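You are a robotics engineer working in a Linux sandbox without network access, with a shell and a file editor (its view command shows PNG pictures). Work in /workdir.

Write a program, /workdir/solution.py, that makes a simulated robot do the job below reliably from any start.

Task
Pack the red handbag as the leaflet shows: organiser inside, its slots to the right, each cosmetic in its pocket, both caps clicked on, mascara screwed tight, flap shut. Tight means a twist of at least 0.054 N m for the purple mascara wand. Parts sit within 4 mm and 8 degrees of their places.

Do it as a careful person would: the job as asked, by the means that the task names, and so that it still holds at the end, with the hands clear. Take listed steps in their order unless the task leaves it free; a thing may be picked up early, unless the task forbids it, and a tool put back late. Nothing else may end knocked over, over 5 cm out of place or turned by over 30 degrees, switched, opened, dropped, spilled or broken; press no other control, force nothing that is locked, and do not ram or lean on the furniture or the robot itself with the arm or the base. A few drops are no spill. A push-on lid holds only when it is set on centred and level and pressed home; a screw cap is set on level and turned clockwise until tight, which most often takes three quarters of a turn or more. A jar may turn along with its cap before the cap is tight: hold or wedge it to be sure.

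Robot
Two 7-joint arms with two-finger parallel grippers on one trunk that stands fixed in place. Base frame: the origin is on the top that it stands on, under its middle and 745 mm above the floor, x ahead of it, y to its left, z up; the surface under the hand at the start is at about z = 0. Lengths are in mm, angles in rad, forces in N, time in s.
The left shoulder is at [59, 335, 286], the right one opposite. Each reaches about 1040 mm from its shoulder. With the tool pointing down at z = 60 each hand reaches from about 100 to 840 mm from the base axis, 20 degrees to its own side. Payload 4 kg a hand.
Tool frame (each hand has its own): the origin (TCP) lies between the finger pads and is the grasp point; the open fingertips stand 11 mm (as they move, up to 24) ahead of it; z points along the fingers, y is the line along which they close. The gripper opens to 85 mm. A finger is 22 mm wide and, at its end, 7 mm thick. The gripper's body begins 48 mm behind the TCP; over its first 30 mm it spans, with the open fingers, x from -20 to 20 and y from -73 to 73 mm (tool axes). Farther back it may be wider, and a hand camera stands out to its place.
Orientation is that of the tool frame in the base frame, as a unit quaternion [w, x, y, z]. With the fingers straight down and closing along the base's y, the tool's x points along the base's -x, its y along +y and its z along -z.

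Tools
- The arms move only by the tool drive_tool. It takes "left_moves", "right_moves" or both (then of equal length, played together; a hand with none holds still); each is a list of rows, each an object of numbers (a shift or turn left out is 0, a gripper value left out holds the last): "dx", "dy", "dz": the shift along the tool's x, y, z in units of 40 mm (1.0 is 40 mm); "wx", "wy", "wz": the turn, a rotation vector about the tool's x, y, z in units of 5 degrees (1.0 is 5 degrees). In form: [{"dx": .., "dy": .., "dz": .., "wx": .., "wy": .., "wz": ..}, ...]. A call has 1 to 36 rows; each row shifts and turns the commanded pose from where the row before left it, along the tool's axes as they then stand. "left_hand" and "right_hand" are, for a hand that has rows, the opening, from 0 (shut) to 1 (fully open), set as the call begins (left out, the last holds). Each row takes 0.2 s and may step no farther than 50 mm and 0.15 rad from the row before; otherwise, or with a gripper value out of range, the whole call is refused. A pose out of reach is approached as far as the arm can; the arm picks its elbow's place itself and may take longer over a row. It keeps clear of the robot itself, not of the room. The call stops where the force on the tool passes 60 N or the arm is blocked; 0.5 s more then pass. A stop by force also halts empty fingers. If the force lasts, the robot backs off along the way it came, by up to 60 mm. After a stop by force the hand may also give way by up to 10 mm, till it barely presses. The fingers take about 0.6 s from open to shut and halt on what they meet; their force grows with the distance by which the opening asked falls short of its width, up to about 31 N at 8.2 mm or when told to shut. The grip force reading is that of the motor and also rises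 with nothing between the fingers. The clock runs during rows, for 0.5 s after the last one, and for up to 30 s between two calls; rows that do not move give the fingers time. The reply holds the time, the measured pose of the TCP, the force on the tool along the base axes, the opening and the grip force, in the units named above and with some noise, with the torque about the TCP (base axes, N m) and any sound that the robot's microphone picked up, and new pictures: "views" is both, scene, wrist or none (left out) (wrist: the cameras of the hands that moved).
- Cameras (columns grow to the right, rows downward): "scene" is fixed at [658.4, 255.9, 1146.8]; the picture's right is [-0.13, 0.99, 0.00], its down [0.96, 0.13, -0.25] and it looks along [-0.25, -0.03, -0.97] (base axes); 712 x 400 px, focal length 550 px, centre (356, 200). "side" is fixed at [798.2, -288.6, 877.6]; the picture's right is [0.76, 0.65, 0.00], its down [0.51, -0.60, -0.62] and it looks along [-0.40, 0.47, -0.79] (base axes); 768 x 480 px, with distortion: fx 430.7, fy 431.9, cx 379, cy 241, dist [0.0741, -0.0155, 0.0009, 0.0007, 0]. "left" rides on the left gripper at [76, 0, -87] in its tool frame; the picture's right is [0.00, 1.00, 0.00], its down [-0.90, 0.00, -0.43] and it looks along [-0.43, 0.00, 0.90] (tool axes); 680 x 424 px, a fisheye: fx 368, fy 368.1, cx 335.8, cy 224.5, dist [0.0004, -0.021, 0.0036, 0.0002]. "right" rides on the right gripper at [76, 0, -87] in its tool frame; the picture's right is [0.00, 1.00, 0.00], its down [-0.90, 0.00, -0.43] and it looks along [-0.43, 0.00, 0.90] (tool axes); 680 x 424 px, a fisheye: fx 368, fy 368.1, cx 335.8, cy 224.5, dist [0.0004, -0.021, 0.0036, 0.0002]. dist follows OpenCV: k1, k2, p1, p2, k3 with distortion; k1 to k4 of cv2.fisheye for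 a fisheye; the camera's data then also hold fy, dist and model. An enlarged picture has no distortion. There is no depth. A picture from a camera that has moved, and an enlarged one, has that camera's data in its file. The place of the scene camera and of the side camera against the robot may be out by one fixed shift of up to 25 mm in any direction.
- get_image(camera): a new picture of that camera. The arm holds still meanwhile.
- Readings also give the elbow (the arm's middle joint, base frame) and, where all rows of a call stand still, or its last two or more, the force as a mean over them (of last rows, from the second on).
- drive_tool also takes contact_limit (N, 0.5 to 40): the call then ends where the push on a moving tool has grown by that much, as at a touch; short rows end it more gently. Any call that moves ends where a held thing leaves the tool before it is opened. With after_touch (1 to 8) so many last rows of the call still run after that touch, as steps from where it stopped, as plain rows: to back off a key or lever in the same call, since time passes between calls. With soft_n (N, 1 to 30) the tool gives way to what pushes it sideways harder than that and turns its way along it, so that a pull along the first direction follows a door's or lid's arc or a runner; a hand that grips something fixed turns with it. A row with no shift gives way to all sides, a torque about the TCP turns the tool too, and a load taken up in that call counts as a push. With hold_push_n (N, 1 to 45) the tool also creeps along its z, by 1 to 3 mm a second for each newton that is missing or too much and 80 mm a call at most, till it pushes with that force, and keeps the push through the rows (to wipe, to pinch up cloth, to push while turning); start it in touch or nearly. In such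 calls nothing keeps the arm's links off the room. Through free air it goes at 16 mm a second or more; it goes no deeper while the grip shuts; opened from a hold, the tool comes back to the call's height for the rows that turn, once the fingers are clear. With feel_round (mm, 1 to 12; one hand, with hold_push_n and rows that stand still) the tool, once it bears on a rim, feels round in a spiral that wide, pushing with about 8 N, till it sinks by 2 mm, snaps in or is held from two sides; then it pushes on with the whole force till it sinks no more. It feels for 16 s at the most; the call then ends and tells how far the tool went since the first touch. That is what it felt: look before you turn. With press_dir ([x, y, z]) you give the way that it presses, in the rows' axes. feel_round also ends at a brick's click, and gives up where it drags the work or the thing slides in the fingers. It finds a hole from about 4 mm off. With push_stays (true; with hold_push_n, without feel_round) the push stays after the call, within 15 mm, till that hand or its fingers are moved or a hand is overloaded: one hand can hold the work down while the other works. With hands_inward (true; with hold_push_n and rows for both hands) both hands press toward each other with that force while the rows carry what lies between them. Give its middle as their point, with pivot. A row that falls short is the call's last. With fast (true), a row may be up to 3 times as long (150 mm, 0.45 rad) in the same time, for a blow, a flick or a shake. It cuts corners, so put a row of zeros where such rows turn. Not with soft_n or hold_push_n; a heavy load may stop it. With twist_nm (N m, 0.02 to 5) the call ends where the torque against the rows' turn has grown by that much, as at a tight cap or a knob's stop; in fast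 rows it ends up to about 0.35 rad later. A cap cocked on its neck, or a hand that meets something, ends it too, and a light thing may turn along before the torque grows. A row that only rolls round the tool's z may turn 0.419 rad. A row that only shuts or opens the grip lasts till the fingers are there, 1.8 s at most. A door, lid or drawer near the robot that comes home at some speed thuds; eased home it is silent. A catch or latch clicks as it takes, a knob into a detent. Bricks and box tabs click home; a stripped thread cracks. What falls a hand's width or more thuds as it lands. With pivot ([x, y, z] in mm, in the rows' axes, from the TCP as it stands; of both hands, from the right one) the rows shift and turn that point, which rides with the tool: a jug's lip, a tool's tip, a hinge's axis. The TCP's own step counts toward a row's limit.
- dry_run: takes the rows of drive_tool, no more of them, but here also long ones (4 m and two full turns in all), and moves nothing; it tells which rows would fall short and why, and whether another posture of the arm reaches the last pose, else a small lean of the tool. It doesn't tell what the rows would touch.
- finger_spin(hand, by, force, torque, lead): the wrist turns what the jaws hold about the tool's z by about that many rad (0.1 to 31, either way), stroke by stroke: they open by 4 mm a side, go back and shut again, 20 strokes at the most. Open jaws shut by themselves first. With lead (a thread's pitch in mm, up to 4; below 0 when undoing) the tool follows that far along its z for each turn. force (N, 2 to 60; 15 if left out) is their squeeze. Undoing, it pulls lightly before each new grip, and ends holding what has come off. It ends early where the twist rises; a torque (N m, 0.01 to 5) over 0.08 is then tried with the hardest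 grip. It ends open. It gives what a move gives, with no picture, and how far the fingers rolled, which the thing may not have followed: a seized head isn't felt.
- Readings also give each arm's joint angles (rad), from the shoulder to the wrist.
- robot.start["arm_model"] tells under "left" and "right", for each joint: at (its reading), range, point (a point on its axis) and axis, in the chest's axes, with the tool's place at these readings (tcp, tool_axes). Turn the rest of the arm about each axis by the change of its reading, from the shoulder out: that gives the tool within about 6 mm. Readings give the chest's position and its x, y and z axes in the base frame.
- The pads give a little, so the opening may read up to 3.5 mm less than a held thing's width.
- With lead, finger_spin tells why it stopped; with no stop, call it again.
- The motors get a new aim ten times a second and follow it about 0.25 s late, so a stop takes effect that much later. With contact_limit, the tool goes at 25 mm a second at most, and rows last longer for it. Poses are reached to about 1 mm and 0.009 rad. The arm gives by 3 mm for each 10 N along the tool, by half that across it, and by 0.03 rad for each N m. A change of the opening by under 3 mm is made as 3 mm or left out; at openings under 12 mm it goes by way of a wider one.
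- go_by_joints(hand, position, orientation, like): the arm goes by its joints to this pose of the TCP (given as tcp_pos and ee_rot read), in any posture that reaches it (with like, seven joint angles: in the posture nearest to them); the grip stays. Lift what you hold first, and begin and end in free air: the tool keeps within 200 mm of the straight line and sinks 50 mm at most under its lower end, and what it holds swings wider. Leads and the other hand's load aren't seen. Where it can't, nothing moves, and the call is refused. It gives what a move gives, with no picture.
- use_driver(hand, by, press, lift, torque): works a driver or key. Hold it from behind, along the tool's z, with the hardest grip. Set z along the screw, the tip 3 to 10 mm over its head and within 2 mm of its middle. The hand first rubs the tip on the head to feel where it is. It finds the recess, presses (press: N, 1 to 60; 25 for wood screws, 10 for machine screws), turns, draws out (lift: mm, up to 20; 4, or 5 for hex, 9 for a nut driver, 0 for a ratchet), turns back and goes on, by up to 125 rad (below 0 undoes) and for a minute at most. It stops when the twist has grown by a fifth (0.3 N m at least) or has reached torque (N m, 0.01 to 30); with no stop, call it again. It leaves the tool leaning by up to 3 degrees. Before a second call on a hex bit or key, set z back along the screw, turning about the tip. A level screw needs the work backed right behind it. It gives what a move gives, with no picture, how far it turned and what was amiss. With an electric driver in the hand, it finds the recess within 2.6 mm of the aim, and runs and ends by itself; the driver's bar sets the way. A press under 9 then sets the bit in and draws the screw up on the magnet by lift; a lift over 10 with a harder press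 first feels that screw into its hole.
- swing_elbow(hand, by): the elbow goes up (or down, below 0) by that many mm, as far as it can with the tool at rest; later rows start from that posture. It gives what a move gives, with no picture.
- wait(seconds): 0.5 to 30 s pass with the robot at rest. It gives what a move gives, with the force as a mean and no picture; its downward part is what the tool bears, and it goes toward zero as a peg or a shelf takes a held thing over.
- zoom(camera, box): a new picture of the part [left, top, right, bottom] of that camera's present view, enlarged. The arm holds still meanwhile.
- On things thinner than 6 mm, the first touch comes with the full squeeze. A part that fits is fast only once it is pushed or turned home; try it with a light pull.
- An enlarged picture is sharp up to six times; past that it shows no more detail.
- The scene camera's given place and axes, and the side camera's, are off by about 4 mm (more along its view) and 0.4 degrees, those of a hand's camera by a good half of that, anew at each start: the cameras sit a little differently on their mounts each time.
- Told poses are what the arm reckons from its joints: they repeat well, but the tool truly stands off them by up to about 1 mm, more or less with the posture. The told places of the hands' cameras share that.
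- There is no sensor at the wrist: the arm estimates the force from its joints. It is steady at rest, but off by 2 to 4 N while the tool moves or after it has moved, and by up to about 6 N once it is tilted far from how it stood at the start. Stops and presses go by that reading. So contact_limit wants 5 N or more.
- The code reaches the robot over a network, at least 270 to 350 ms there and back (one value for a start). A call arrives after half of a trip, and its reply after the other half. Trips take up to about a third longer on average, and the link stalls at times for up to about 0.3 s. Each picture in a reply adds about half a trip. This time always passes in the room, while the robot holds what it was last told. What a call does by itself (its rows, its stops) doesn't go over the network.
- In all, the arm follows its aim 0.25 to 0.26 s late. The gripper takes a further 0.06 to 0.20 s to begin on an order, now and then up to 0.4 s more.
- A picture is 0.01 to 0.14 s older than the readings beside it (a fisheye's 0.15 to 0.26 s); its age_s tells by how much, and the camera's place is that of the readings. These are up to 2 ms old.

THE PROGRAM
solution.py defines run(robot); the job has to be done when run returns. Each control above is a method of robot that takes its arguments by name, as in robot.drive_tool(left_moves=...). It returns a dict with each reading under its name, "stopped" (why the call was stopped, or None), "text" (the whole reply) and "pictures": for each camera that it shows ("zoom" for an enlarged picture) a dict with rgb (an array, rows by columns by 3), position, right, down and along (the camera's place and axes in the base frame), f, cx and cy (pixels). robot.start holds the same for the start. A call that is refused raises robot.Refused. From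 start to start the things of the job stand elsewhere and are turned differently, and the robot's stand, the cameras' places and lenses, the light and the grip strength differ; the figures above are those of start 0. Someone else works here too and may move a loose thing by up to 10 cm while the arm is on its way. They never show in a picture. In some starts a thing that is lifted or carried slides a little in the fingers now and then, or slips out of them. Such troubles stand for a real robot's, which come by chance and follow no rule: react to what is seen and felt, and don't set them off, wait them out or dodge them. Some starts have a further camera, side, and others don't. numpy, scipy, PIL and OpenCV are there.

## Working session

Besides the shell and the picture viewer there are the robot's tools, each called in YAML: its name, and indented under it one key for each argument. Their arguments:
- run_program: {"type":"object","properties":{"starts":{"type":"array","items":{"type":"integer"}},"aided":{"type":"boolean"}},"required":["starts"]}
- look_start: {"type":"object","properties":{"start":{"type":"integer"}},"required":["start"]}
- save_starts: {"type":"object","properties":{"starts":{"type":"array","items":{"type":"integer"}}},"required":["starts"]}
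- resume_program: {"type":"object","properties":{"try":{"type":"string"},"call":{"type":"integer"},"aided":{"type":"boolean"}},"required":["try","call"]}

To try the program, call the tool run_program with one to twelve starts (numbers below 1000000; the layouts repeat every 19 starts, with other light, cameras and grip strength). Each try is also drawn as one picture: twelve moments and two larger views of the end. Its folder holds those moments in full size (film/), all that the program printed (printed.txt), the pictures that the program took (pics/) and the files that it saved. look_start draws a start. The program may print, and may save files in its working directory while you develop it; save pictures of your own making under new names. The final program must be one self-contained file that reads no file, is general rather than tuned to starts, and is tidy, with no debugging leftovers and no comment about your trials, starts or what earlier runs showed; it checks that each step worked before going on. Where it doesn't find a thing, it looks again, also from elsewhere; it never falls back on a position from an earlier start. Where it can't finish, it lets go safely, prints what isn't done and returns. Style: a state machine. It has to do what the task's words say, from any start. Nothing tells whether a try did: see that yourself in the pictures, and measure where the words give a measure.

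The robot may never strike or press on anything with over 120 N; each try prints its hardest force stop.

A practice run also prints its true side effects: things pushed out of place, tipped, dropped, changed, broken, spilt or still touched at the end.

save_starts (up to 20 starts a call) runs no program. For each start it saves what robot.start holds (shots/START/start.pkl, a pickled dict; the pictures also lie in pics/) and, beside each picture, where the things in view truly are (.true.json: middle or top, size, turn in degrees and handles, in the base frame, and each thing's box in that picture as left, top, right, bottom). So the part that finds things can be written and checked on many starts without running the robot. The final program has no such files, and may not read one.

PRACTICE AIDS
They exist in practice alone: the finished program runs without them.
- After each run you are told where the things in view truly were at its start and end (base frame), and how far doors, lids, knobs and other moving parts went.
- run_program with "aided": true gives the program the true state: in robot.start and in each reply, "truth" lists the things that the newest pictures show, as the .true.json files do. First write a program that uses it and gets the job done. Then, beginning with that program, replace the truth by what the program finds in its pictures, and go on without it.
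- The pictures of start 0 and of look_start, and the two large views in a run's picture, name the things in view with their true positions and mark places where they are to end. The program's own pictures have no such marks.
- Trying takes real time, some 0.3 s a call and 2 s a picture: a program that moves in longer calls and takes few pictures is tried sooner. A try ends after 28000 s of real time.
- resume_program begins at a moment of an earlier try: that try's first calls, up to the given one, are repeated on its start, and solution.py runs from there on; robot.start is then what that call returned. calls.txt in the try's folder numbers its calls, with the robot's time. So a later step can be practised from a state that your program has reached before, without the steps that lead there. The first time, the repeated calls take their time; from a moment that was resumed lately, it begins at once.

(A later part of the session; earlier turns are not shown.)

```bash
cd /workdir && cat src/e_hands.py
```

```text
# ---------------------------------------------------------------- hands

PARKS = {"left": Place.hand([285, 600, 400], 0.8), "right": Place.hand([300, -420, 380], -0.3)}
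CRUISE, BERTH, WIDE, TOUCH = 150.0, 25.0, 85.0, 6.0


class Hand(Arm):
    """An arm with its camera and its load, which keeps clear of what is known to be on the table."""

    def __init__(self, robot, side, world):
        super().__init__(robot, side)
        picture = robot.start["pictures"][side]
        self.world, self.camera = world, Camera(picture)
        self.lens = self.pose.inverse() @ Place(picture["position"], np.transpose([picture[k] for k in CAMERA_AXES]))
        self.thing, self.hold, self.width, self.parked = None, None, 0.0, False

    def call(self, name, **arguments):
        super().call(name, **arguments)
        if self.thing:
            self.world.places[self.thing] = self.pose @ self.hold
            if self.opening < self.width - 3.0:
                thing, self.thing = self.thing, None
                raise Trouble(f"the {thing.name} slipped out of the fingers")

    def view(self, picture):
        return View(picture, self.camera, [(hand_shape(round(self.opening), False), self.pose)])

    def look(self):
        view = self.view(self.ask("get_image", camera=self.side)["pictures"][self.side])
        self.world.balance(view)
        return view

    def zoom(self, *groups, margin=14):
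        """An enlarged picture of these groups of points."""
        lens = self.pose @ self.lens
        whole = View({**self.camera.picture, "position": lens.origin, **dict(zip(CAMERA_AXES, lens.axes.T))}, self.camera)
        pixels = whole.project(np.concatenate(groups))
        low, high = np.maximum(pixels.min(0) - margin, 0), np.minimum(pixels.max(0) + margin, [whole.width, whole.height])
        if (high - low).min() < 2 * margin:
            return self.look()
        return self.view(self.ask("zoom", camera=self.side, box=[*low.tolist(), *high.tolist()])["pictures"]["zoom"])

    def bulk(self, opening):
        """Points on the hand and its load, in the tool's frame."""
        points = hand_shape(round(opening)).skin
        return np.concatenate([points, self.hold.out(self.thing.skin)]) if self.thing else points

    def room(self, points, *poses):
        return self.world.room(points, poses, [self.thing])

    def cleared(self, pose, opening):
        """The pose, raised until the hand is well clear of everything."""
        while self.room(self.bulk(opening), pose) < 12.0 and pose.origin[2] < 450:
            pose = pose.shifted(15.0 * UP)
        return pose

    def can_visit(self, pose):
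        return self.reaches(pose, pose.raised_to(max(pose.origin[2], CRUISE + 45.0)))

    def vantage(self, eye, point, psi):
        """A pose, turned to about psi, that has the camera at eye and the point in the clear part of its picture."""
        for turn in sorted(np.radians(np.arange(-180, 180, 15)), key=abs):
            for lean in (0.3, 0.0, 0.55):
                pose = Place.hand(eye, psi + turn, lean).nudged(np.r_[-self.lens.origin, 0, 0, 0])
                x, y, z = (pose @ self.lens).within(point)
                if abs(x) < 0.7 * z and -0.42 * z < y < 0.15 * z and self.may_reach(pose):
                    if self.room(self.bulk(WIDE), pose, pose.shifted(40 * UP)) > 20.0 and self.can_visit(pose):
                        return pose
        return None

    def move(self, *goals, **options):
        if not self.go(*goals, **options):
            raise Trouble(f"the {self.side} hand was held up on its way")

    def aloft(self, pose):
        """The pose, raised as far into the free air as the arm may take it."""
        higher = [pose.raised_to(z) for z in (360.0, 330.0, 300.0, 270.0) if z > pose.origin[2]]
        return next(filter(self.reaches, higher), pose)

    def route(self, goal, points):
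        """The corners of the lowest way across to over the goal that is clear for these points on the hand."""
        best = (np.inf, None)
        for floor in np.arange(CRUISE + 15.0, 350.0, 30.0):
            ends = [pose.shifted(max(0.0, floor - pose.out(points)[:, 2].min()) * UP) for pose in (self.pose, goal)]
            corners = [pose.shifted(max(0.0, floor - pose.out(points)[:, 2].min()) * UP) for pose in self.swing(*ends)]
            corners = ends[:1] + corners + ends[1:]
            swept = np.concatenate([pose.out(points) for pose in ends[:1] + between(corners, 15.0)])
            crowding = sum(BERTH - room for room in self.world.clearances(swept, [self.thing, self.world.trunk], BERTH))
            best = min(best, (crowding + floor / 100, corners), key=lambda entry: entry[0])
            if crowding < 0.5:
                break
        return best[1]

    def hop(self, goal, opening=None):
        """Get to a goal that rows can't reach, by the joints and through the free air."""
        self.go(self.aloft(self.pose))
        self.jump(self.aloft(goal))
        self.move(goal, opening=opening)

    def travel(self, goal, opening=None):
        """Go up, across and down to the goal."""
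        widths = [width for width in (self.opening, opening) if width is not None]
        first, *corners = self.route(goal, np.concatenate([self.bulk(width) for width in widths]))
        if self.off(first) > 3.0:
            self.move(first)
        self.parked, way = False, between([self.pose] + corners)
        if self.prepare(way)[1] or self.falls_short(self.follow(way, opening=opening)):
            self.hop(corners[-1], opening)
        self.raise_elbow(150.0)
        if self.off(goal) > 3.0 and self.falls_short(self.go(goal)):
            self.hop(goal)

    def falls_short(self, arrived):
        """Whether the last move ended out of the arm's reach; one that was stopped is a trouble."""
        if not arrived and self.reading["stopped"]:
            raise Trouble(f"the {self.side} hand was stopped on its way")
        return not arrived

    def withdraw(self):
        """Let go of what isn't carried, and get out and up from wherever the hand is."""
        if self.lift > TOUCH:
            self.ease()
        if not self.thing and self.read("gripper_force") > 5.0 and self.opening > 2.0:
            self.grip(self.opening + 6.0)
        lowest = self.pose.out(self.bulk(self.opening))[:, 2].min()
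        if lowest < CRUISE:
            out = self.pose if self.thing else self.pose.backed(40.0)
            self.go(out, out.raised_to(max(out.origin[2], self.pose.origin[2] + CRUISE - lowest)), step=25.0)

    def park(self):
        if not self.parked:
            self.travel(PARKS[self.side])
            self.raise_elbow()
            self.parked = True

    def feel(self, goal, step=4.0):
        """Move to the goal, but stop at a touch; tell how far short of it the hand ended."""
        self.go(goal, step=step, contact_limit=TOUCH)
        return float(np.linalg.norm(self.pose.origin - goal.origin))

    def take(self, thing, width):
        """Shut the jaws on the thing."""
        if not width - 4.5 < self.grip(0.0) < width + 2.5:
            self.grip(width + 10.0)
            raise Trouble(f"the {thing.name} is not between the fingers")
        self.thing, self.width = thing, self.opening
        self.hold = self.pose.inverse() @ self.world.places[thing]

    def release(self, spare):
        self.thing = None
        self.grip(self.width + spare)

    def put_down(self):
        """Lower the load, if there is one, until it touches, and let go."""
        if self.thing:
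            self.feel(self.pose.shifted(-(self.pose.out(self.bulk(self.opening))[:, 2].min() + 4.0) * UP), 3.0)
            self.release(12.0)

    def check_hold(self, view):
        """Find where the load now sits between the pads; a slide or a tilt has to fit clearly better than none."""
        thing, pads, held = self.thing, self.pose.backed(7.0 - tip_reach(self.width)), self.pose @ self.hold
        patches, best = self.world.patches([view], thing, held), (0.3, held)
        for slide, tilt in ((0, 0), (4, 0), (9, 0), (15, 0), (-5, 0), (-11, 0), (0, -0.1), (0, 0.1), (0, -0.28), (0, 0.28)):
            guess = pads.nudged([0, 0, slide, 0, tilt, 0]) @ pads.inverse() @ held
            spread = [0.5 if slide else 1.2, 1.2, 3.0 if slide else 0.4, 0.01, 0.08 if tilt else 0.012, 0.01]
            place, share = self.world.fit([view], thing, guess, pads, spread, (3.0, 1.5, 1.0, 0.6))
            score = (share + self.world.agreement(patches, place, 0.0)) / 2 - 0.08 * bool(slide) - 0.14 * bool(tilt)
            best = max(best, (score, place), key=lambda entry: entry[0])
        self.hold, self.world.places[thing] = self.pose.inverse() @ best[1], best[1]

    def roll(self, angle, step=0.33, **options):
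        """Turn clockwise about the fingers; tell whether nothing stopped that."""
        rows = int(np.ceil(abs(angle) / step)) or 1
        return self.drive([[0, 0, 0, 0, 0, angle / rows]] * rows + [np.zeros(6)], **options)

    def rewind(self, stroke):
        """Roll to where a stroke of this angle begins that lies in the middle of the wrist's range."""
        self.roll(self.sign * self.read("joint angles")[6] - stroke / 2)

    def bear(self, force):
        """Push along the fingers with this force."""
        self.drive([np.zeros(6)] * 6, hold_push_n=force)

    def ease(self):
        """Take the push off."""
        self.drive([np.r_[(0.32 * max(self.lift, 0.0) + 1.0) * UP @ self.pose.axes, 0, 0, 0], np.zeros(6), np.zeros(6)])


# ---------------------------------------------------------------- grasps

class Grasp:
    """A way to hold a thing: the hand's pose, the width between the pads and how awkward it is."""

    def __init__(self, pose, width, cost, direct=False):
        self.pose, self.width, self.cost, self.direct = pose, width, cost, direct
        self.thing = self.source = self.hand = self.opening = self.way_out = self.landing = None


def alike(pose, other, angle):
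    """Whether two poses are turned alike, within this angle."""
    return bool((pose.axes * other.axes).sum(0).min() > np.cos(angle))


def can_stand(thing, hold):
    """Whether the thing can be stood on the board out of this hold."""
    return thing is not WAND and hold.axis[2] <= 0.0


def standing_grasps(thing, place, psi):
    """From above or at a lean; psi is the turn that the hand will have when it packs the thing."""
    round_ = isinstance(thing, Turned)
    for number, (point, turn, width) in enumerate(thing.holds):
        tips = place.out(thing.middle) + about_z(place.yaw) @ (np.array(point, float) - thing.middle)
        for extra in np.radians(np.arange(-180, 180, 15)) if round_ else (0.0, np.pi):
            for lean in np.radians([0, -9, 9, -18, 18, -30, 30, -45, 45]):
                pose = Place.hand(tips, (psi if round_ else place.yaw + turn) + extra, lean).backed(tip_reach(width))
                direct = upright(place) and number == 0 and lean == 0 and (round_ or extra == 0)
                yield Grasp(pose, width, 0.1 * abs(extra) + (0.0 if direct else 2.0 + 0.3 * number + abs(lean)), direct)


def lying_grasps(thing, place):
    """Across its body, leaning toward its head so that it can be stood up; or, for a box or a plain tube, by its ends."""
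    body, round_, axis = thing.body, isinstance(thing, Turned), bearing(place.axis)
    floor = place.out(thing.middle)[2] - thing.half[0] if round_ else place.out(thing.corners)[:, 2].min()
    width = 2 * body.half[0 if round_ or abs(place.axes[2, 0]) < 0.5 else 1]
    for (side, sign), lean, tilt, along in product(((0.0, -1.0), (np.pi, 1.0)), np.radians([45, 36, 54, 28, 15, 0]),
                                                   np.radians([0, -10, 10, -20, 20] if round_ else [0]), (0.0, 0.5, -0.3)):
        tips = place.out((max(11.0, body.place.origin[2] - 5.0) + along * body.half[2]) * UP)
        pose = Place(tips, rotvec(tilt * place.axis) @ Place.hand(tips, axis + side, sign * lean).axes).backed(tip_reach(width))
        low = min(pose.out(hand_shape(round(w), False).skin)[:, 2].min() for w in (width, width + 8))
        deeper = min(4.0, (low - floor - 2.0) / -pose.axis[2])
        if deeper > 0.5 - 5.0 * np.tan(lean):
            yield Grasp(pose.backed(-deeper), width, 2.0 + abs(lean - np.pi / 4) + 2 * abs(tilt) + 1.2 * bool(along),
                        thing is WAND and lean > 0.7 and tilt == along == 0)
    if not round_ or len(thing.sections) == 1:
        for side, aside in product((-QUARTER, QUARTER), (0.0, -3.5, 3.5, -7.0, 7.0)):
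            tips = at_height(place.out(thing.middle), floor + 3.0) + aside * heading(axis + side)
            yield Grasp(Place.hand(tips, axis + side).backed(tip_reach(thing.length)), thing.length, 2.5 + 0.05 * abs(aside))


class Planner:
    """Chooses how a thing is taken up and, where it can't be packed from that grasp, where it is set down first."""

    HOVER, DETOUR = 70.0, 2.5

    def __init__(self, world, hands):
        self.world, self.hands = world, hands
        self.failures, self.missed, self.cleared = [], [], []

    def wariness(self, grasp, hand):
        """What it adds to a grasp's cost that grasps like it have failed."""
        return sum(0.5 * alike(other.pose, grasp.pose, 0.2) + 0.4 * (abs(other.pose.axes[:, 1] @ grasp.pose.axes[:, 1]) > 0.98)
                   for other in self.failures if other.hand is hand and other.width == grasp.width)

    def plan(self, thing, place, limit=np.inf, to_pack=True):
        """The least awkward grasp that works, or None."""
        psi = self.world.places[BAG].yaw + thing.holds[0][1]
        options = list(product(lying_grasps(thing, place) if lying(place) else standing_grasps(thing, place, psi), self.hands))
        costs = [grasp.cost + (hand is not self.hands[0]) * (1.0 + 2.0 * grasp.direct) + self.wariness(grasp, hand)
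                 for grasp, hand in options]
        best = None
        for number in np.argsort(costs):
            if costs[number] >= limit:
                break
            grasp, hand = options[number]
            grasp = Grasp(grasp.pose, grasp.width, costs[number], to_pack and grasp.direct and hand is self.hands[0])
            if self.work_out(grasp, hand, thing, place, limit):
                best, limit = grasp, grasp.cost
        return best

    def unblock(self, thing, packed):
        """A grasp that takes one of the thing's loose neighbours away to make room, or None."""
        places = self.world.places
        gaps = {other: apart(place.out(other.middle), places[thing].out(thing.middle))
                for other, place in self.world.others([thing, *packed, *self.cleared]) if other in (*POCKETS, *SEATS)}
        for other in sorted(gaps, key=gaps.get):
            grasp = gaps[other] < 120.0 and self.plan(other, places[other], to_pack=False)
            if grasp:
                self.cleared.append(other)
                return grasp
        return None

    def work_out(self, grasp, hand, thing, place, limit):
        """Fill in the grasp's details and tell whether it can be done at less than this cost."""
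        pose, hover, hold = grasp.pose, grasp.pose.backed(self.HOVER), grasp.pose.inverse() @ place
        if not hand.may_reach(pose) or not (grasp.direct or can_stand(thing, hold) or grasp.cost + self.DETOUR < limit):
            return False
        way_in = [pose.backed(8.0), hover, hover.shifted(170.0 * UP)]
        rooms = {}
        for spare in (14.0, 8.0):
            opening = min(WIDE, grasp.width + spare)
            skin = hand_shape(round(opening)).skin
            if self.world.room(skin, [pose], [thing], 2.0) > 1.0:
                rooms[opening] = min(self.world.room(skin, way_in, [thing], 8.0), spare / 2 + 1.0)
        if not rooms:
            return False
        grasp.thing, grasp.source, grasp.hand, grasp.opening = thing, place, hand, max(rooms, key=rooms.get)
        grasp.cost += 0.03 * (8.0 - rooms[grasp.opening]) ** 2 + 0.5 * max(0.0, abs(hand.twist(pose)) - 2.0)
        if rooms[grasp.opening] < 1.5 or grasp.cost >= limit:
            return False
        grasp.way_out = self.way_out(thing, grasp, hold)
        if grasp.way_out is None or not (hand.reaches(pose, grasp.way_out[-1]) and hand.can_visit(hover)):
            return False
        grasp.cost += 0.5 * (len(grasp.way_out) > 1)
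        if not grasp.direct:
            grasp.landing = self.landing(hand, thing, hold, grasp.width, [np.eye(3)])
            if grasp.landing is None and not upright(place) and grasp.cost + self.DETOUR < limit:
                grasp.cost += self.DETOUR
                turns = [0.0] if lying(place) else [-QUARTER, QUARTER]
                tilts = [rotvec(turn * pose.axes[:, 1]) @ place.axes for turn in turns]
                grasp.landing = self.landing(hand, thing, hold, grasp.width, tilts)
        return (grasp.direct or grasp.landing is not None) and grasp.cost < limit

    def way_out(self, thing, grasp, hold):
        """Poses that lead straight up with the load, or first sideways from under what overhangs it."""
        hand, load = hand_shape(round(grasp.width)).skin, hold.out(thing.skin)
        rise = CRUISE - grasp.pose.out(np.concatenate([hand, load]))[:, 2].min()
        slides = [length * heading(a * np.pi / 4) for length in (50.0, 110.0) for a in range(8)]
        for slide in [None] + slides:
            low = [] if slide is None else [grasp.pose.shifted(5.0 * UP + share * slide) for share in (0.0, 0.3, 1.0)]
            high = [([grasp.pose] + low)[-1].shifted(up * UP) for up in (15.0, rise)]
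            if (self.world.room(hand, low + high, [thing], 2.0) > 1.5 and self.world.room(load, low[1:], [thing], 2.0) > 0.5
                    and self.world.room(load, high, [thing, BOARD, STAND], 2.0) > 1.5):
                return low[::2] + high[-1:]
        return None

    def spots(self, thing):
        """A few points on the board with much room round them."""
        board = self.world.places[BOARD]
        flat = np.mgrid[-120:121:20, -340:341:20, BOARD_TOP:BOARD_TOP + 1].reshape(3, -1).T
        points, found = board.out(flat), []
        columns = points + np.outer([10, 60, 120, 190], UP)[:, None]
        rooms = [other.distance(place.within(columns)).min(0) for other, place in self.world.others([thing, BOARD])]
        rooms += [np.hypot(*(flat - rest).T[:2]) + 10.0 for rest in RESTS.values()]
        rooms = np.minimum(np.min(rooms + [(BOARD.half - np.abs(flat[:, :2])).min(1) + 20.0], 0), 90.0)
        rooms -= 0.02 * np.hypot(*(points - self.world.places[thing].origin).T[:2])
        for number in np.argsort(rooms)[::-1]:
            if len(found) < 4 and rooms[number] > 30.0 and all(apart(points[number], p) > 70.0 for p in found):
                found.append(points[number])
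        return found

    def landing(self, hand, thing, hold, width, tilts):
        """A place on the board, with one of these tilts, where the hand can leave the thing nearer to being packed."""
        skin, yaw = hand_shape(round(min(WIDE, width + 14.0))).skin, self.world.places[BAG].yaw
        if not can_stand(thing, hold) and any(tilt[2, 2] > 0.9 for tilt in tilts):
            return None
        for spot in self.spots(thing):
            places = [self.world.resting(thing, about_z(yaw + turn) @ tilt, spot, BOARD_TOP)
                      for tilt in tilts for turn in np.radians(np.arange(0, 360, 20))]
            for place in sorted(places, key=lambda p: abs(hand.twist(p @ hold.inverse()))):
                pose = place @ hold.inverse()
                around = [pose.shifted(150.0 * UP), pose.shifted(12.0 * UP), pose.backed(30.0), pose.backed(60.0)]
                if (hand.may_reach(pose) and not any(alike(pose, other, 0.5) for other in self.missed)
                        and self.world.room(skin, [pose], [thing]) > 1.0
                        and self.world.room(skin, around, [thing], 10.0) > 9.0
                        and self.world.room(thing.skin, [place.shifted(up * UP) for up in (15, 110)], [thing], 12.0) > 10.0
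                        and hand.reaches(pose, around[0], around[-1]) and self.plan(thing, place, 1.0 if upright(place) else 4.0)):
                    return place
        return None

    def divert(self, grasp):
        """Give a grasp whose landing was not reached another one, or else the place where the thing was taken up."""
        hand = grasp.hand
        self.missed.append(grasp.landing @ hand.hold.inverse())
        grasp.landing = self.landing(hand, grasp.thing, hand.hold, grasp.width, [grasp.landing.axes]) or grasp.source
```

```bash
cd /workdir && cat src/a_motion.py; cat dev/dv.py; cat dev/sol_chaos.py; cat /tmp/sub.py; cat /tmp/t.sh; cat /tmp/sh.py
```

```text
"""Packs the handbag as its leaflet shows. Lengths are in mm, angles in rad, forces in N."""
from enum import Enum
from functools import cached_property, lru_cache
from itertools import product

import cv2
import numpy as np
from scipy.optimize import least_squares
from scipy.spatial.transform import Rotation

UP = np.array([0.0, 0.0, 1.0])
QUARTER = np.pi / 2


class Trouble(Exception):
    """A step did not work; the state machine decides whether to try it again."""


# ---------------------------------------------------------------- geometry

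def rotvec(v):
    return cv2.Rodrigues(np.asarray(v, float))[0]


def unrot(matrix):
    return Rotation.from_matrix(matrix).as_rotvec()


def about_z(angle):
    c, s = np.cos(angle), np.sin(angle)
    return np.array([[c, -s, 0.0], [s, c, 0.0], [0.0, 0.0, 1.0]])


def wrap(angle):
    return (angle + np.pi) % (2 * np.pi) - np.pi


def unit(v):
    v = np.asarray(v, float)
    return v / (np.linalg.norm(v, axis=-1, keepdims=True) + 1e-12)


def at_height(p, z):
    return np.array([p[0], p[1], z], float)


def heading(angle):
    return np.array([np.cos(angle), np.sin(angle), 0.0])


def bearing(v):
    return float(np.arctan2(v[1], v[0]))


def apart(p, q):
    return float(np.hypot(p[0] - q[0], p[1] - q[1]))


class Place:
    """Where a thing or a hand is: its origin and its axes."""

    def __init__(self, origin, axes=np.eye(3)):
        self.origin, self.axes = np.array(origin, float), np.array(axes, float)

    @classmethod
    def level(cls, p, yaw):
        return cls(p, about_z(yaw))

    @classmethod
    def hand(cls, p, psi, lean=0.0):
        """Fingers down, camera on the side psi; a positive lean swings the fingertips toward the camera."""
        return cls(p, about_z(psi) @ np.diag([1.0, -1.0, -1.0]) @ rotvec([0.0, lean, 0.0]))

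    @property
    def yaw(self):
        return bearing(self.axes[:, 0])

    @property
    def psi(self):
        return bearing([-self.axes[1, 1], self.axes[0, 1]])

    @property
    def axis(self):
        return self.axes[:, 2]

    def out(self, q):
        return np.asarray(q, float) @ self.axes.T + self.origin

    def within(self, p):
        return (np.asarray(p, float) - self.origin) @ self.axes

    def shifted(self, by):
        return Place(self.origin + by, self.axes)

    def raised_to(self, z):
        return Place(at_height(self.origin, z), self.axes)

    def backed(self, by):
        return Place(self.origin - by * self.axis, self.axes)

    def nudged(self, change):
        """Shifted, and turned about its origin, by amounts along its own axes."""
        return Place(self.out(change[:3]), self.axes @ rotvec(change[3:]))

    def __matmul__(self, inner):
        return Place(self.out(inner.origin), self.axes @ inner.axes)

    def inverse(self):
        return Place(self.within(np.zeros(3)), self.axes.T)


def between(corners, step=45.0):
    """Poses, a row apart, along the straight lines from the first of the corners through the others."""
    poses = []
    for start, goal in zip(corners, corners[1:]):
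        way = start.inverse() @ goal
        turn = unrot(way.axes)
        count = int(np.ceil(max(np.linalg.norm(way.origin) / step, np.linalg.norm(turn) / min(0.145, 0.012 * step + 0.02), 1)))
        poses += [start.nudged(np.r_[way.origin, turn] * (k + 1) / count) for k in range(count)]
    return poses


def tip_reach(opening):
    """How far the fingertips stand ahead of the TCP at this opening."""
    return float(np.interp(opening, [0, 20, 40, 60, 85], [24.2, 23.8, 22.0, 18.6, 11.0]))


# ---------------------------------------------------------------- arms

# The room behind the robot is not seen. So far behind its shoulder a joint may rest, may pass, and may ever come.
LEEWAY, LEEWAY_PASSING, LEEWAY_UTMOST = 110.0, 140.0, 170.0
# So far the arm has to stay from the mast in the robot's middle.
MAST_BERTH = 110.0


class Arm:
    """One arm, moved to poses in the base frame."""

    def __init__(self, robot, side):
        self.robot, self.side = robot, side
        self.reading, self.sounds = robot.start, []
        model = robot.start["arm_model"][side]
        chest = np.array(robot.start["chest position"], float)
        self.zero = np.array(model["at"])
        self.limits = np.array(model["range"])
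        self.points = np.array(model["point"]) + chest
        self.axes = unit(model["axis"])
        self.tool = Place(np.array(model["tcp"]) + chest, np.array(model["tool_axes"]).T)
        self.shoulder, self.front = self.points[1], heading(0.0)
        self.upper, self.fore, self.palm = np.linalg.norm(np.diff([*self.points[1::2], self.tool.origin], axis=0), axis=1)
        self.sign = 1.0 if side == "right" else -1.0

    def read(self, name):
        return self.reading[f"{self.side}_{name}"]

    @property
    def pose(self):
        w, x, y, z = self.read("ee_rot")
        return Place(self.read("tcp_pos"), Rotation.from_quat([x, y, z, w]).as_matrix())

    @property
    def opening(self):
        return self.read("opening")

    @property
    def lift(self):
        """The upward force on the tool."""
        return self.read("contact_force")[2]

    def heard(self, *sounds):
        """Whether one of these was heard since the sounds were last cleared."""
        return any(sound in line for sound in sounds for line in self.sounds)

    def ask(self, name, **arguments):
        try:
            reply = getattr(self.robot, name)(**arguments)
        except self.robot.Refused as refusal:
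            raise Trouble(f"{name} was refused: {refusal}") from refusal
        self.sounds += [line for line in reply["text"].splitlines() if "heard" in line]
        return reply

    def call(self, name, **arguments):
        self.reading = self.ask(name, **arguments)

    def forward(self, joints):
        """The tool's place, and the joints' points and axes, at these joint angles."""
        turn, shift, points, axes = np.eye(3), np.zeros(3), [], []
        for point, axis, angle in zip(self.points, self.axes, joints - self.zero):
            points.append(turn @ point + shift)
            axes.append(turn @ axis)
            turn = turn @ rotvec(axis * angle)
            shift = points[-1] - turn @ point
        return Place(shift, turn) @ self.tool, np.array(points), np.array(axes)

    def slopes(self, joints, pose):
        """How the tool shifts and turns with each joint, and the shift and turn by which it misses the pose."""
        tool, points, axes = self.forward(joints)
        shifts = np.cross(axes, tool.origin - points)
        return np.r_[shifts.T, axes.T], np.r_[tool.origin - pose.origin, unrot(tool.axes @ pose.axes.T)]

    def radial(self, p):
        return bearing(p - self.shoulder)

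    def twist(self, pose):
        """The wrist's roll at this pose: zero with the camera facing away from the shoulder."""
        return wrap(pose.psi - self.radial(pose.origin))

    def posture(self, pose, roll=None):
        """Joint angles with the elbow up for this pose, the last near roll if given, and by how much they miss it."""
        low, high = self.limits[:, 0] + 0.1, self.limits[:, 1] - 0.1
        radial = self.radial(pose.backed(self.palm).origin)
        roll = self.sign * wrap(pose.psi - radial) if roll is None else roll
        seed = np.clip([self.sign * radial, 0.5, 0, 1.7, 0, 0.9, roll], low + 1e-3, high - 1e-3)
        scale, weights = np.repeat([1.0, 300.0], 3), np.array([0.1, 0.1, 1.0, 0.1, 0.2, 0.1, 0.05])
        fit = least_squares(lambda joints: np.r_[scale * self.slopes(joints, pose)[1], weights * (joints - seed)], seed,
                            lambda joints: np.r_[scale[:, None] * self.slopes(joints, pose)[0], np.diag(weights)],
                            bounds=(low, high), max_nfev=30)
        return fit.x, float(np.linalg.norm(fit.fun[:6]))

    def raised_elbow(self, pose):
        """Where the elbow is when it is as high as this pose lets it be."""
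        line = pose.backed(self.palm).origin - self.shoulder
        span, way = np.linalg.norm(line), unit(line)
        along = min(self.upper, (span**2 + self.upper**2 - self.fore**2) / (2 * span))
        return self.shoulder + along * way + np.sqrt(self.upper**2 - along**2) * unit(UP - way[2] * way)

    def behind(self, *points):
        return float(((self.shoulder - np.array(points)) @ self.front).max())

    def may_reach(self, pose):
        wrist = pose.backed(self.palm).origin
        return (abs(self.twist(pose)) < 2.7 and 275 < np.linalg.norm(wrist - self.shoulder) < self.upper + self.fore - 4
                and self.behind(self.raised_elbow(pose), wrist, pose.origin) < LEEWAY
                and np.hypot(*np.linspace(self.shoulder, wrist, 12).T[:2]).min() > MAST_BERTH)

    def reaches(self, *poses):
        return all(map(self.may_reach, poses)) and all(self.posture(pose)[1] < 1.0 for pose in poses)

    def jump(self, pose):
        """Go by the joints, through free air, into the elbow-up posture."""
        x, y, z, w = Rotation.from_matrix(pose.axes).as_quat()
        self.call("go_by_joints", hand=self.side, position=pose.origin.tolist(), orientation=[w, x, y, z],
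                  like=self.posture(pose)[0].tolist())

    def foresee(self, poses):
        """On the way through the poses: whether the elbow swings too far back, and whether the arm is strained at all."""
        joints, back, cramped = np.array(self.read("joint angles")), -np.inf, False
        scale = np.repeat([0.001, 1.0], 3)
        for pose in poses:
            for _ in range(3):
                slopes, miss = self.slopes(joints, pose)
                slopes = scale[:, None] * slopes
                joints = joints - slopes.T @ np.linalg.solve(slopes @ slopes.T + 1e-4 * np.eye(6), scale * miss)
            elbow = self.forward(joints)[1][3]
            if self.behind(elbow) > self.behind(self.read("elbow")) + 5.0:
                back = max(back, self.behind(elbow))
            cramped |= elbow[2] < self.shoulder[2] or (np.abs(joints) > self.limits[:, 1] + 0.02)[3:].any()
        return back > LEEWAY_UTMOST, back > LEEWAY_PASSING or cramped

    def raise_elbow(self, slack=40.0):
        if np.linalg.norm(self.raised_elbow(self.pose) - self.read("elbow")) > slack:
            self.call("swing_elbow", hand=self.side, by=300.0)

    def prepare(self, poses):
        """Raise the elbow if the way through the poses calls for it; gives what is then foreseen."""
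        if not self.foresee(poses)[1]:
            return False, False
        self.raise_elbow()
        return self.foresee(poses)

    def swing(self, start, goal):
        """Poses between these two, through which the joints move evenly."""
        first, last = self.posture(start, self.read("joint angles")[6])[0], self.posture(goal)[0]
        count = int(np.ceil(np.abs(last - first).max() / 0.27))
        return [self.forward(joints)[0] for joints in np.linspace(first, last, count + 1)[1:-1]]

    def drive(self, rows, opening=None, **options):
        """Play rows of (shift, turn) in the tool's axes; tell whether none was stopped."""
        moves = [dict(zip(("dx", "dy", "dz", "wx", "wy", "wz"), (np.array(row) / ([40] * 3 + [np.radians(5)] * 3)).tolist()))
                 for row in rows]
        if opening is not None:
            options[f"{self.side}_hand"] = float(np.clip(opening / 85.0, 0.0, 1.0))
        for first in range(0, len(moves), 36):
            self.call("drive_tool", **{f"{self.side}_moves": moves[first:first + 36]}, **options)
            if self.reading["stopped"]:
                return False
        return True

    def follow(self, poses, rest=1, **options):
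        """Pass through these poses, a row each, and stand still for some more rows; tell whether the last was reached."""
        if self.prepare(poses)[0]:
            raise Trouble(f"the {self.side} elbow has no room")
        steps = [a.inverse() @ b for a, b in zip([self.pose] + poses, poses)]
        rows = [np.r_[step.origin, unrot(step.axes)] for step in steps] + [np.zeros(6)] * rest
        return self.drive(rows, **options) and self.off(poses[-1]) < 8.0

    def go(self, *goals, step=45.0, **options):
        """The same along straight lines through the goals, with a row of rest at each corner."""
        corners = [self.pose] + [goal for goal in goals for _ in range(2)]
        return self.follow(between(corners[:-1], step), **options)

    def off(self, goal):
        """How far the hand is from the goal, counting 100 mm for each rad."""
        miss = goal.inverse() @ self.pose
        return float(np.linalg.norm(np.r_[miss.origin, 100 * unrot(miss.axes)]))

    def grip(self, opening):
        """Set the jaws and give the opening they came to."""
        self.drive([np.zeros(6)], opening)
        return self.opening
"""dev helpers: wraps robot to log calls"""
import sys,pickle,numpy as np,glob,os
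np.set_printoptions(precision=2,suppress=True,linewidth=220)
def extra(r):
    keep=[l for l in r['text'].split('\n') if not l.startswith(('t:','left_','right_','chest','left joints','right joints','stops so far'))]
    return ' | '.join(keep)
def log(*a):
    with open('log.txt','a') as f: print(*a,file=f)
class Log:
    def __init__(s,robot,verbose=True):
        s.r=robot; s.start=dict(robot.start); s.Refused=robot.Refused; s.n=0; s.k=0; s.truth={}; s.v=verbose
        if 'arm_model' not in s.start: s.start['arm_model']=pickle.load(open('/workdir/shots/0/start.pkl','rb'))['arm_model']
        s.upd(robot.start); s.last=robot.start
    def upd(s,r):
        for t in r.get('truth') or []: s.truth[t['name']]=t
    def __getattr__(s,name):
        def f(**k):
            r=getattr(s.r,name)(**k); s.n+=1; s.upd(r)
            if 'left_tcp_pos' in r: s.last=r
            if name in('zoom','get_image'):
                pic=dict(list(r['pictures'].values())[0]); pic['cam']=k['camera']; pic['truth']=r.get('truth'); pic['reading']={a:v for a,v in s.last.items() if a not in('pictures','truth','text')}
                import cv2
                pic['png']=cv2.imencode('.png',pic.pop('rgb'))[1]
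                pickle.dump(pic,open('shot%03d.pkl'%s.k,'wb'))
                if s.v: log(' #%d shot %d'%(s.n,s.k),k['camera'],extra(r)[-80:] if 'heard' in r['text'] else '')
                s.k+=1
            elif s.v and name!='dry_run':
                h=k.get('hand') or ('right' if 'right_moves' in k else 'left')
                o={a:(round(v,2) if isinstance(v,float) else v) for a,v in k.items() if not a.endswith('_moves') and a not in('position','orientation','like','hand')}
                log(' #%d'%s.n,name[:5],h[0],len(k.get(h+'_moves',[])),o or '',r[h+'_tcp_pos'],'F',r[h+'_contact_force'],'op',r[h+'_opening'],'E',[round(v) for v in r[h+'_elbow']],r['stopped'] or '',extra(r),'t',r['t'])
            return r
        return f
def source(*parts):
    return '\n\n'.join(open(f).read() for f in sorted(glob.glob('/workdir/src/*.py')) if not parts or f.split('/')[-1][0] in parts)
def folder(run,start=None): return glob.glob('/workdir/runs/%03d_start%s'%(run,'*' if start is None else start))[0]
def load(run,i,start=None):
    import cv2
    p=pickle.load(open(folder(run,start)+'/shot%03d.pkl'%i,'rb'))
    if 'png' in p: p['rgb']=cv2.imdecode(p.pop('png'),1)
    return p
def overlay(view,groups,s=1.0,gain=1.3):
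    import cv2
    im=np.clip(255*(view.picture['rgb'][...,::-1]/255.)**(1/gain),0,255).astype(np.uint8)
    im=cv2.resize(im,None,fx=s,fy=s,interpolation=cv2.INTER_CUBIC if s>=1 else cv2.INTER_AREA)
    for g in groups:
        px=(view.project(g[0])+.5)*s-.5
        for (x,y),v in zip(px,g[4]):
            if abs(x)<5000 and abs(y)<5000 and v: cv2.circle(im,(int(x*16),int(y*16)),14,(0,255,0),-1,cv2.LINE_AA,4)
    return im
def sheet(ims,cols,out='/workdir/my/a.png'):
    import cv2
    h=max(i.shape[0] for i in ims); w=max(i.shape[1] for i in ims)
    I=[cv2.copyMakeBorder(i,0,h-i.shape[0],0,w-i.shape[1],0) for i in ims]
    while len(I)%cols: I.append(I[0]*0)
    cv2.imwrite(out,np.vstack([np.hstack(I[k:k+cols]) for k in range(0,len(I),cols)]))
exec(open('/workdir/dev/hooks.py').read())
_ins=Job.insert
DONE=set(); RNG=[None]
def insert(self):
    th,h=self.thing,self.hand
    if RNG[0] is None: RNG[0]=np.random.default_rng(int(abs(self.robot.start['pictures']['scene']['position'][0])*1000)+SEED)
    r=RNG[0]
    if th not in DONE and r.uniform()<ODDS.get(th,0.55):
        DONE.add(th)
        share=r.uniform(*SHARES); p=h.pose.origin; q=self.seat(th).origin
        goal=Place(at_height(p+(q-p)*share+r.normal(0,12,3),p[2]),h.pose.axes)
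        if share<0.5 and self.world.in_bag(goal.origin): goal=h.pose
        if th is not ORGANISER: goal=Place(goal.origin-[0,0,30*(share<.25)],rotvec(heading(r.uniform(0,7))*0.3)@goal.axes)
        h.move(goal); h.thing=None; h.grip(h.width+25.); self.robot.wait(seconds=1.0)
        log('CHAOS dropped',th.name,'share %.2f'%share); print('CHAOS',th.name)
        raise Trouble(f"the {th.name} slipped")
    DONE.add(th)
    return _ins(self)
Job.insert=insert
SEED,SHARES,ODDS=1,(0.0,0.35),{WAND:.8,MASCARA:0.8,ORGANISER:0.2,LIPSTICK_CAP:0.1,PERFUME:.2,PERFUME_CAP:.3,LIPSTICK:.4,COMPACT:.9,CARTON:.9,SERUM:.9}
run=dev_run
A,B,C,D,E,F=['/workdir/src/'+n for n in ('a_motion.py','b_view.py','c_models.py','d_world.py','e_hands.py','f_job.py')]
def sub(f,a,b,n=1):
    s=open(f).read(); assert s.count(a)>=1,(f,a); assert n==0 or s.count(a)==n,(f,a,s.count(a)); open(f,'w').write(s.replace(a,b))
def block(f,a,b,new):
    s=open(f).read(); i=s.index(a); j=s.index(b,i+1); open(f,'w').write(s[:i]+new+s[j:])
#!/bin/bash
# usage: t.sh run start pattern before after [nth]
f=/workdir/runs/$(printf %03d $1)_start$2/log.txt
n=$(grep -n -- "$3" $f | sed -n "${6:-1}p" | cut -d: -f1)
sed -n "$((n-$4>1?n-$4:1)),$((n+$5))p" $f | sed 's/stopped in row.*force on the tool changed.*t \([0-9.]*\)$/TOUCH t \1/; s/ ([0-9.]*s)$//' | cut -c1-${W:-210}
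import sys,cv2; sys.path.insert(0,'/workdir/dev')
from dv import *
a=sys.argv[1].split(':'); d=folder(int(a[0]),a[1] if len(a)>1 else None)
ims=[cv2.imread(d+'/ov%03d.jpg'%int(i)) for i in sys.argv[3:]]
c=int(sys.argv[2]); w=1500//c
sheet([cv2.resize(i,None,fx=min(w/i.shape[1],700/i.shape[0]),fy=min(w/i.shape[1],700/i.shape[0]),interpolation=cv2.INTER_AREA) for i in ims],c)
```

```bash
cd /workdir && cat dev/hooks.py; ls runs | tail -20; ls runs/049_start96 | head -30
```

```text
"""dev only: run the job with logging"""
import sys; sys.path.insert(0,'/workdir/dev')
import time,traceback
exec(open('/workdir/dev/tr.py').read())
def wrap_log(cls,name,fmt):
    f=getattr(cls,name)
    def g(self,*a,**k):
        t0=time.process_time(); r=f(self,*a,**k); m=fmt(self,r,*a,**k)
        if m: log('   ',name,m,'(%.1fs)'%(time.process_time()-t0))
        return r
    setattr(cls,name,g)
DEPTH=[0]
def quiet(cls,name):
    f=getattr(cls,name)
    def g(self,*a,**k):
        DEPTH[0]+=1
        try: return f(self,*a,**k)
        finally: DEPTH[0]-=1
    setattr(cls,name,g)
ROBOT=[None]; OV=[0]
def tr(th):
    t=ROBOT[0].truth.get(NAMES.get(th)) if ROBOT[0] else None
    return '' if not t else 'TRUE %s %s t%s'%(t['centre'],t['yaw'],t['tilt'])
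def draw(W,view,pairs,tag):
    g=[]
    for th,pl in pairs: g+=W.outline(th,pl,view,True)
    im=overlay(view,g); cv2.putText(im,tag,(5,20),0,.6,(0,255,255),2); cv2.imwrite('ov%03d.jpg'%OV[0],im); OV[0]+=1
    return 'ov%03d'%(OV[0]-1)
for n in ('search','oriented'): quiet(World,n)
quiet(Planner,'plan')
wrap_log(World,'search',lambda W,r,views,th,*a,**k:'%s -> %s %.2f %s'%(th.name,show(th,r[0]),r[1],tr(th)))
wrap_log(World,'refit',lambda W,r,views,th,g,*a,**k:None if DEPTH[0] else '%s share %.2f moved %s %s %s'%(show(th,r[0]),r[1],(r[0].origin-g.origin).round(1),tr(th),draw(W,views[-1],[(th,r[0])],'%s %.2f'%(th.name,r[1])) if views else ''))
wrap_log(World,'borne_out',lambda W,r,views,th,*a,**k:None if DEPTH[0] else '%s %.2f'%(th.name,r))
wrap_log(World,'hollowness',lambda W,r,view,th,pl:'%s %s %s'%(th.name,r,draw(W,view,[(th,pl)],'hollow')))
def plan_text(P,r,th,pl,*a,**k):
    if DEPTH[0]: return
    if r is None: return 'none'
    return '%s %s cost %.2f direct %s tcp %s psi %.0f axis %s open %.0f out %d landing %s'%(th.name,r.hand.side,r.cost,r.direct,r.pose.origin.round(),np.degrees(r.pose.psi),r.pose.axis.round(2),r.opening,len(r.way_out),show(th,r.landing))
wrap_log(Planner,'plan',plan_text)
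def terr(h,th,old):
    t=ROBOT[0].truth.get(NAMES.get(th))
    if not t: return ''
    e=h.pose.within(t['centre'])-old.out(th.middle)
    return '%s true-old(tool) %s tilt %s'%('SLID' if np.linalg.norm(e)>3.2 or 2<t['tilt']<45 else '',e.round(1),t['tilt'])
_ch=Hand.check_hold
def check_hold(self,view):
    old=self.hold; t0=time.process_time(); _ch(self,view); th=self.thing; pl=self.pose@self.hold
    sh=self.world.fit([view],th,pl,self.pose,[.01,0,0,0,0,0],(.6,))[1]; ag=self.world.borne_out([view],th,pl,0.) if 0 else self.world.agreement(self.world.patches([view],th,pl),pl,0.)
    log('    hold',th.name,'shift',(self.hold.origin-old.origin).round(1),'turn',np.degrees(unrot(self.hold.axes@old.axes.T)).round(1),'share %.2f agree %.2f'%(sh,ag),terr(self,th,old),draw(self.world,view,[(th,pl)],'hold'),'(%.1fs)'%(time.process_time()-t0))
Hand.check_hold=check_hold
def state_hook(name):
    f=getattr(Job,name)
    def g(self):
        log('==',name.upper(),self.thing and self.thing.name,'call',ROBOT[0].n,'t',ROBOT[0].last['t'])
        ROBOT[0].snap(self,name)
        if STOP and STOP(self,name): raise SystemExit
        try: return f(self)
        except Trouble as e: log('!! TROUBLE',e); raise
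    setattr(Job,name,g)
STOP=None
for st in State:
    if st is not State.END: state_hook(st.name.lower())
def snap(s,job,name):
    d=dict(state=name,call=s.n,places={th.name:(pl.origin,pl.axes) for th,pl in job.places.items()},cams={h.side:(h.camera.mount.copy(),h.camera.grey,h.camera.balanced,h.parked) for h in job.hands},
      packed=[t.name for t in job.packed],sure=[t.name for t in job.sure],thing=job.thing and job.thing.name,hand=job.hand.side,calibrated=job.calibrated,
      hold=job.hand.thing and (job.hand.hold.origin,job.hand.hold.axes,job.hand.width))
    with open('states.pkl','ab') as f: pickle.dump(d,f)
Log.snap=snap
def dev_run(robot):
    pickle.dump({k:v for k,v in robot.start.items()},open('start.pkl','wb')); robot=ROBOT[0]=Log(robot)
    try: Job(robot).run()
    except SystemExit: pass
    except Exception: log(traceback.format_exc()); print(traceback.format_exc()[-900:])
    log('END t',robot.last['t'],'calls',robot.n,'cpu %.0f'%time.process_time())
def restore(robot,run,start,call=None,state=None):
    """a Job as it stood at the last snapshot at or before the call"""
    robot=ROBOT[0]=Log(robot); now=robot.start
    f=folder(run,start)+'/start.pkl'
    robot.start=pickle.load(open(f if os.path.exists(f) else '/workdir/shots/%d/start.pkl'%start,'rb'))
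    J=Job(robot); d=[x for x in states(run,start) if x['call']<=call and state in(None,x['state'])][-1]
    for n,(o,a) in d['places'].items():
        if n in ALL: J.places[ALL[n]]=Place(o,a)
    H={h.side:h for h in J.hands}
    for k,h in H.items():
        h.camera.mount,h.camera.grey,h.camera.balanced,h.parked=d['cams'][k]; h.reading=now
    J.packed=[ALL[n] for n in d['packed']]; J.sure={ALL[n] for n in d['sure']}; J.thing=ALL.get(d['thing']); J.hand=H[d['hand']]; J.calibrated=d['calibrated']
    if d['hold']:
        J.hand.thing=J.thing; J.hand.hold=Place(*d['hold'][:2]); J.hand.width=d['hold'][2]; J.plan=Grasp(None,0,0,True)
    robot.n=call; robot.last=now
    return J
def rel(J):
    J.hand.look(); T=ROBOT[0].truth; w,t=T['purple mascara wand'],T['purple mascara']
    return 'rel %d wand %s %s tube %s'%((t['yaw']-w['yaw'])%360,w['yaw'],w['foot_top_z'],t['yaw'])

_fo=Arm.follow
def follow(self,poses,*a,**k):
    j=np.array(self.read("joint angles")); n=ROBOT[0].n
    for pose in poses:
        for _ in range(3):
            tool,points,axes=self.forward(j); sl=np.r_[np.cross(axes,tool.origin-points).T/1000,axes.T]
            j=j+sl.T@np.linalg.solve(sl@sl.T+1e-4*np.eye(6),np.r_[(pose.origin-tool.origin)/1000,unrot(pose.axes@tool.axes.T)])
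    r=_fo(self,poses,*a,**k); e=np.array(self.read('elbow'))
    if r and ROBOT[0].n==n+1 and np.linalg.norm(points[3]-e)>40: log('    ELBOW sim',points[3].round(),j,'real',self.read('joint angles'))
    if self.behind(e)>120: log('    BEHIND',round(self.behind(e)))
    return r
Arm.follow=follow

_fo2=Arm.follow
def follow2(self,poses,*a,**k):
    if BAG in self.world.places and LEAFLET in self.world.places:
        pts=np.concatenate([self.bulk(o) for o in (self.opening,k.get('opening')) if o is not None])
        sw=np.concatenate([p.out(pts) for p in between([self.pose]+list(poses),8.0)])
        q=self.world.places[BAG].within(sw); d=min(s.distance(q).min() for s in BAG.solids[1:])
        if d<12 and 'contact_limit' not in k: log('    NEAR flap %.0f'%d)
        if len(poses)>6 and np.linalg.norm((poses[-1].origin-self.pose.origin)[:2])>60:
            for (th,_),c in zip(self.world.others([self.thing]),self.world.clearances(sw,[self.thing],10.)):
                if c<10: log('    NEAR',th.name,'%.0f'%c)
    return _fo2(self,poses,*a,**k)
Arm.follow=follow2
047_start104
047_start105
047_start106
047_start107
047_start108
047_start109
047_start110
047_start96
048_start1
048_start103
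048_start105
048_start109
048_start2
048_start96
049_start103
049_start105
049_start109
049_start3
049_start4
049_start96
calls.txt
film
film.png
log.txt
ov000.jpg
ov001.jpg
ov002.jpg
ov003.jpg
ov004.jpg
ov005.jpg
ov006.jpg
ov007.jpg
ov008.jpg
ov009.jpg
ov010.jpg
ov011.jpg
ov012.jpg
ov013.jpg
ov014.jpg
ov015.jpg
ov016.jpg
ov017.jpg
ov018.jpg
ov019.jpg
ov020.jpg
ov021.jpg
ov022.jpg
ov023.jpg
ov024.jpg
ov025.jpg
```

```bash
cd /workdir && cat dev/tr.py; grep -n "TROUBLE\|CHAOS\|^==" runs/049_start96/log.txt | sed -n 1,80p | cut -c1-140 | tail -45
```

```text
import sys; sys.path.insert(0,'/workdir/dev')
from dv import *
exec(source(*globals().get('PARTS','abcdef')))
rad=np.radians
NAMES={LIPSTICK:'gold lipstick',MASCARA:'purple mascara',PERFUME:'teal perfume spray',SERUM:'orange serum bottle',LIPSTICK_CAP:'gold lipstick cap',PERFUME_CAP:'teal perfume cap',WAND:'purple mascara wand',CARTON:'pink highlighter carton',COMPACT:'black blusher compact',ORGANISER:'beige organiser',BAG:'red handbag',BOARD:'white work board',STAND:'steel wand stand'}
def true_places(T):
    P={}
    for th,n in NAMES.items():
        t=T.get(n)
        if t and t['tilt']<30: P[th]=Place.level([*t['centre'][:2],0 if th is BAG else t['foot_top_z'][0]],rad(t['yaw']-90))
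    return P
def tool_of(p):
    r=p['reading']; c=p['cam']; w,x,y,z=r[c+'_ee_rot']
    return Place(r[c+'_tcp_pos'],Rotation.from_quat([x,y,z,w]).as_matrix())
def view_of(p,cam): return View(p,cam,[(hand_shape(round(p['reading'][p['cam']+'_opening']),False),tool_of(p))])
def show(th,pl): return 'None' if pl is None else '%s %s %s'%(th.name,pl.out(th.middle).round(1),('LY %.0f'%np.degrees(bearing(pl.axis)) if lying(pl) else round(np.degrees(pl.yaw),1)))
def states(run,start=None):
    out=[]
    with open(folder(run,start)+'/states.pkl','rb') as f:
        while True:
            try: out.append(pickle.load(f))
            except EOFError: return out
ALL={t.name:t for t in [*NAMES,LEAFLET]}
def world_of(d):
    W=World([np.array([59,335,286.]),np.array([59,-335,286.])])
    for n,(o,a) in d['places'].items():
        if n in ALL: W.places[ALL[n]]=Place(o,a)
    return W
def cam_of(d,p):
    c=Camera(p); c.mount,c.grey,c.balanced,_=d['cams'][p['cam']]; return c
347:== INSERT perfume cap call 197 t 388.6
364:== PRESS perfume cap call 208 t 404.2
377:== CHECK perfume cap call 220 t 423.8
383:== CHOOSE perfume cap call 223 t 426.2
384:== GRASP lipstick cap call 223 t 426.2
394:== INSERT lipstick cap call 230 t 443.6
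411:== PRESS lipstick cap call 241 t 460.8
424:== CHECK lipstick cap call 253 t 481.6
430:== CHOOSE lipstick cap call 256 t 484.1
431:== GRASP mascara wand call 256 t 484.1
440:== INSERT mascara wand call 262 t 499.5
456:== SCREW mascara wand call 273 t 517.4
510:== TIGHTEN mascara wand call 326 t 640.6
527:== CHECK mascara wand call 342 t 667.9
533:== CENTRE mascara wand call 345 t 675.6
549:== CHOOSE mascara wand call 356 t 693.8
550:== GRASP blusher compact call 356 t 693.8
564:CHAOS dropped blusher compact share 0.11
565:== RECOVER blusher compact call 367 t 717.6
572:== FIND blusher compact call 371 t 725.8
584:== GRASP blusher compact call 378 t 739.1
596:== SET_DOWN blusher compact call 386 t 758.0
611:== GRASP blusher compact call 396 t 779.9
622:== INSERT blusher compact call 404 t 794.9
642:== CHECK blusher compact call 415 t 811.3
659:== CHOOSE blusher compact call 427 t 831.0
660:== GRASP highlighter carton call 427 t 831.0
674:CHAOS dropped highlighter carton share 0.11
675:== RECOVER highlighter carton call 438 t 851.1
681:== FIND highlighter carton call 441 t 854.9
689:!! TROUBLE the highlighter carton is not where it seemed to be
690:== RECOVER highlighter carton call 446 t 862.8
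691:== FIND highlighter carton call 446 t 862.8
704:!! TROUBLE the highlighter carton is not where it seemed to be
705:== RECOVER highlighter carton call 455 t 878.5
707:== FIND highlighter carton call 456 t 881.3
715:!! TROUBLE the highlighter carton is not where it seemed to be
716:== RECOVER highlighter carton call 461 t 887.9
718:== FIND highlighter carton call 462 t 890.5
727:== GRASP highlighter carton call 467 t 896.5
739:!! TROUBLE the highlighter carton is not between the fingers
740:== RECOVER highlighter carton call 475 t 914.6
742:== FIND highlighter carton call 476 t 916.6
751:== GRASP highlighter carton call 481 t 923.6
758:!! TROUBLE the highlighter carton is no longer where it was
```

```bash
cd /workdir && W=230 /tmp/t.sh 49 96 "shot 66" 14 8
```

```text
 #434 drive l 1 {'left_hand': 0.0} [329.3, 525.3, 88.5] F [1.0, -1.8, 2.6] op 15.9 E [164, 485, 663]   t 843.8
 #435 drive l 8  [329.7, 524.4, 227.4] F [1.6, -1.4, -1.5] op 15.9 E [96, 391, 701]   t 846.2
 #436 drive l 4  [338.1, 512.2, 196.8] F [0.6, -1.4, 0.6] op 15.9 E [174, 471, 666]   t 847.8
 #437 drive l 1 {'left_hand': 0.48} [338.0, 512.3, 197.7] F [0.7, -1.9, 0.7] op 40.8 E [173, 470, 666]   t 849.3
 #438 wait l 0 {'seconds': 1.0} [338.0, 512.3, 197.6] F [0.6, -1.8, 0.6] op 40.8 E [173, 470, 666]   t 851.1
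CHAOS dropped highlighter carton share 0.11
== RECOVER highlighter carton call 438 t 851.1
 #439 drive l 3  [337.3, 512.4, 250.1] F [2.3, -2.5, 0.8] op 40.8 E [154, 449, 679]   t 852.7
 #440 drive l 7 {'left_hand': 1.0} [348.5, 359.0, 374.5] F [-0.3, 0.0, -0.3] op 85.2 E [13, 191, 681]   t 854.9
 #441 shot 65 left 
    search handbag -> handbag [325.7 306.8 120.6] -1.4 0.93 TRUE [374.0, 303.0, 80.0] 89.0 t0
    refit organiser [376. 305.  78.] -1.5 share 0.85 moved [1.  0.6 0. ] TRUE [375.0, 304.0, 78.0] 89.0 t0 ov102
== FIND highlighter carton call 441 t 854.9
 #442 drive l 7 {'left_hand': 1.0} [268.8, 499.3, 333.1] F [1.5, -2.1, 1.1] op 85.2 E [78, 186, 681]   t 858.2
 #443 shot 66 left 
    search highlighter carton -> highlighter carton [313.8 466.1  30. ] LY 92 0.83 TRUE [313.0, 465.0, 30.0] 35.0 t90
 #444 drive l 7 {'left_hand': 1.0} [260.4, 628.7, 179.0] F [0.9, -1.0, 1.6] op 85.2 E [61, 429, 695]   t 861.6
 #445 drive l 2  [260.8, 629.0, 164.8] F [0.0, -0.4, 1.1] op 85.2 E [60, 442, 692]   t 862.8
 #446 shot 67 left 
    search highlighter carton -> highlighter carton [312.4 494.1  58. ] 9.5 0.51 TRUE [313.0, 465.0, 30.0] 35.0 t90
!! TROUBLE the highlighter carton is not where it seemed to be
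== RECOVER highlighter carton call 446 t 862.8
== FIND highlighter carton call 446 t 862.8
```

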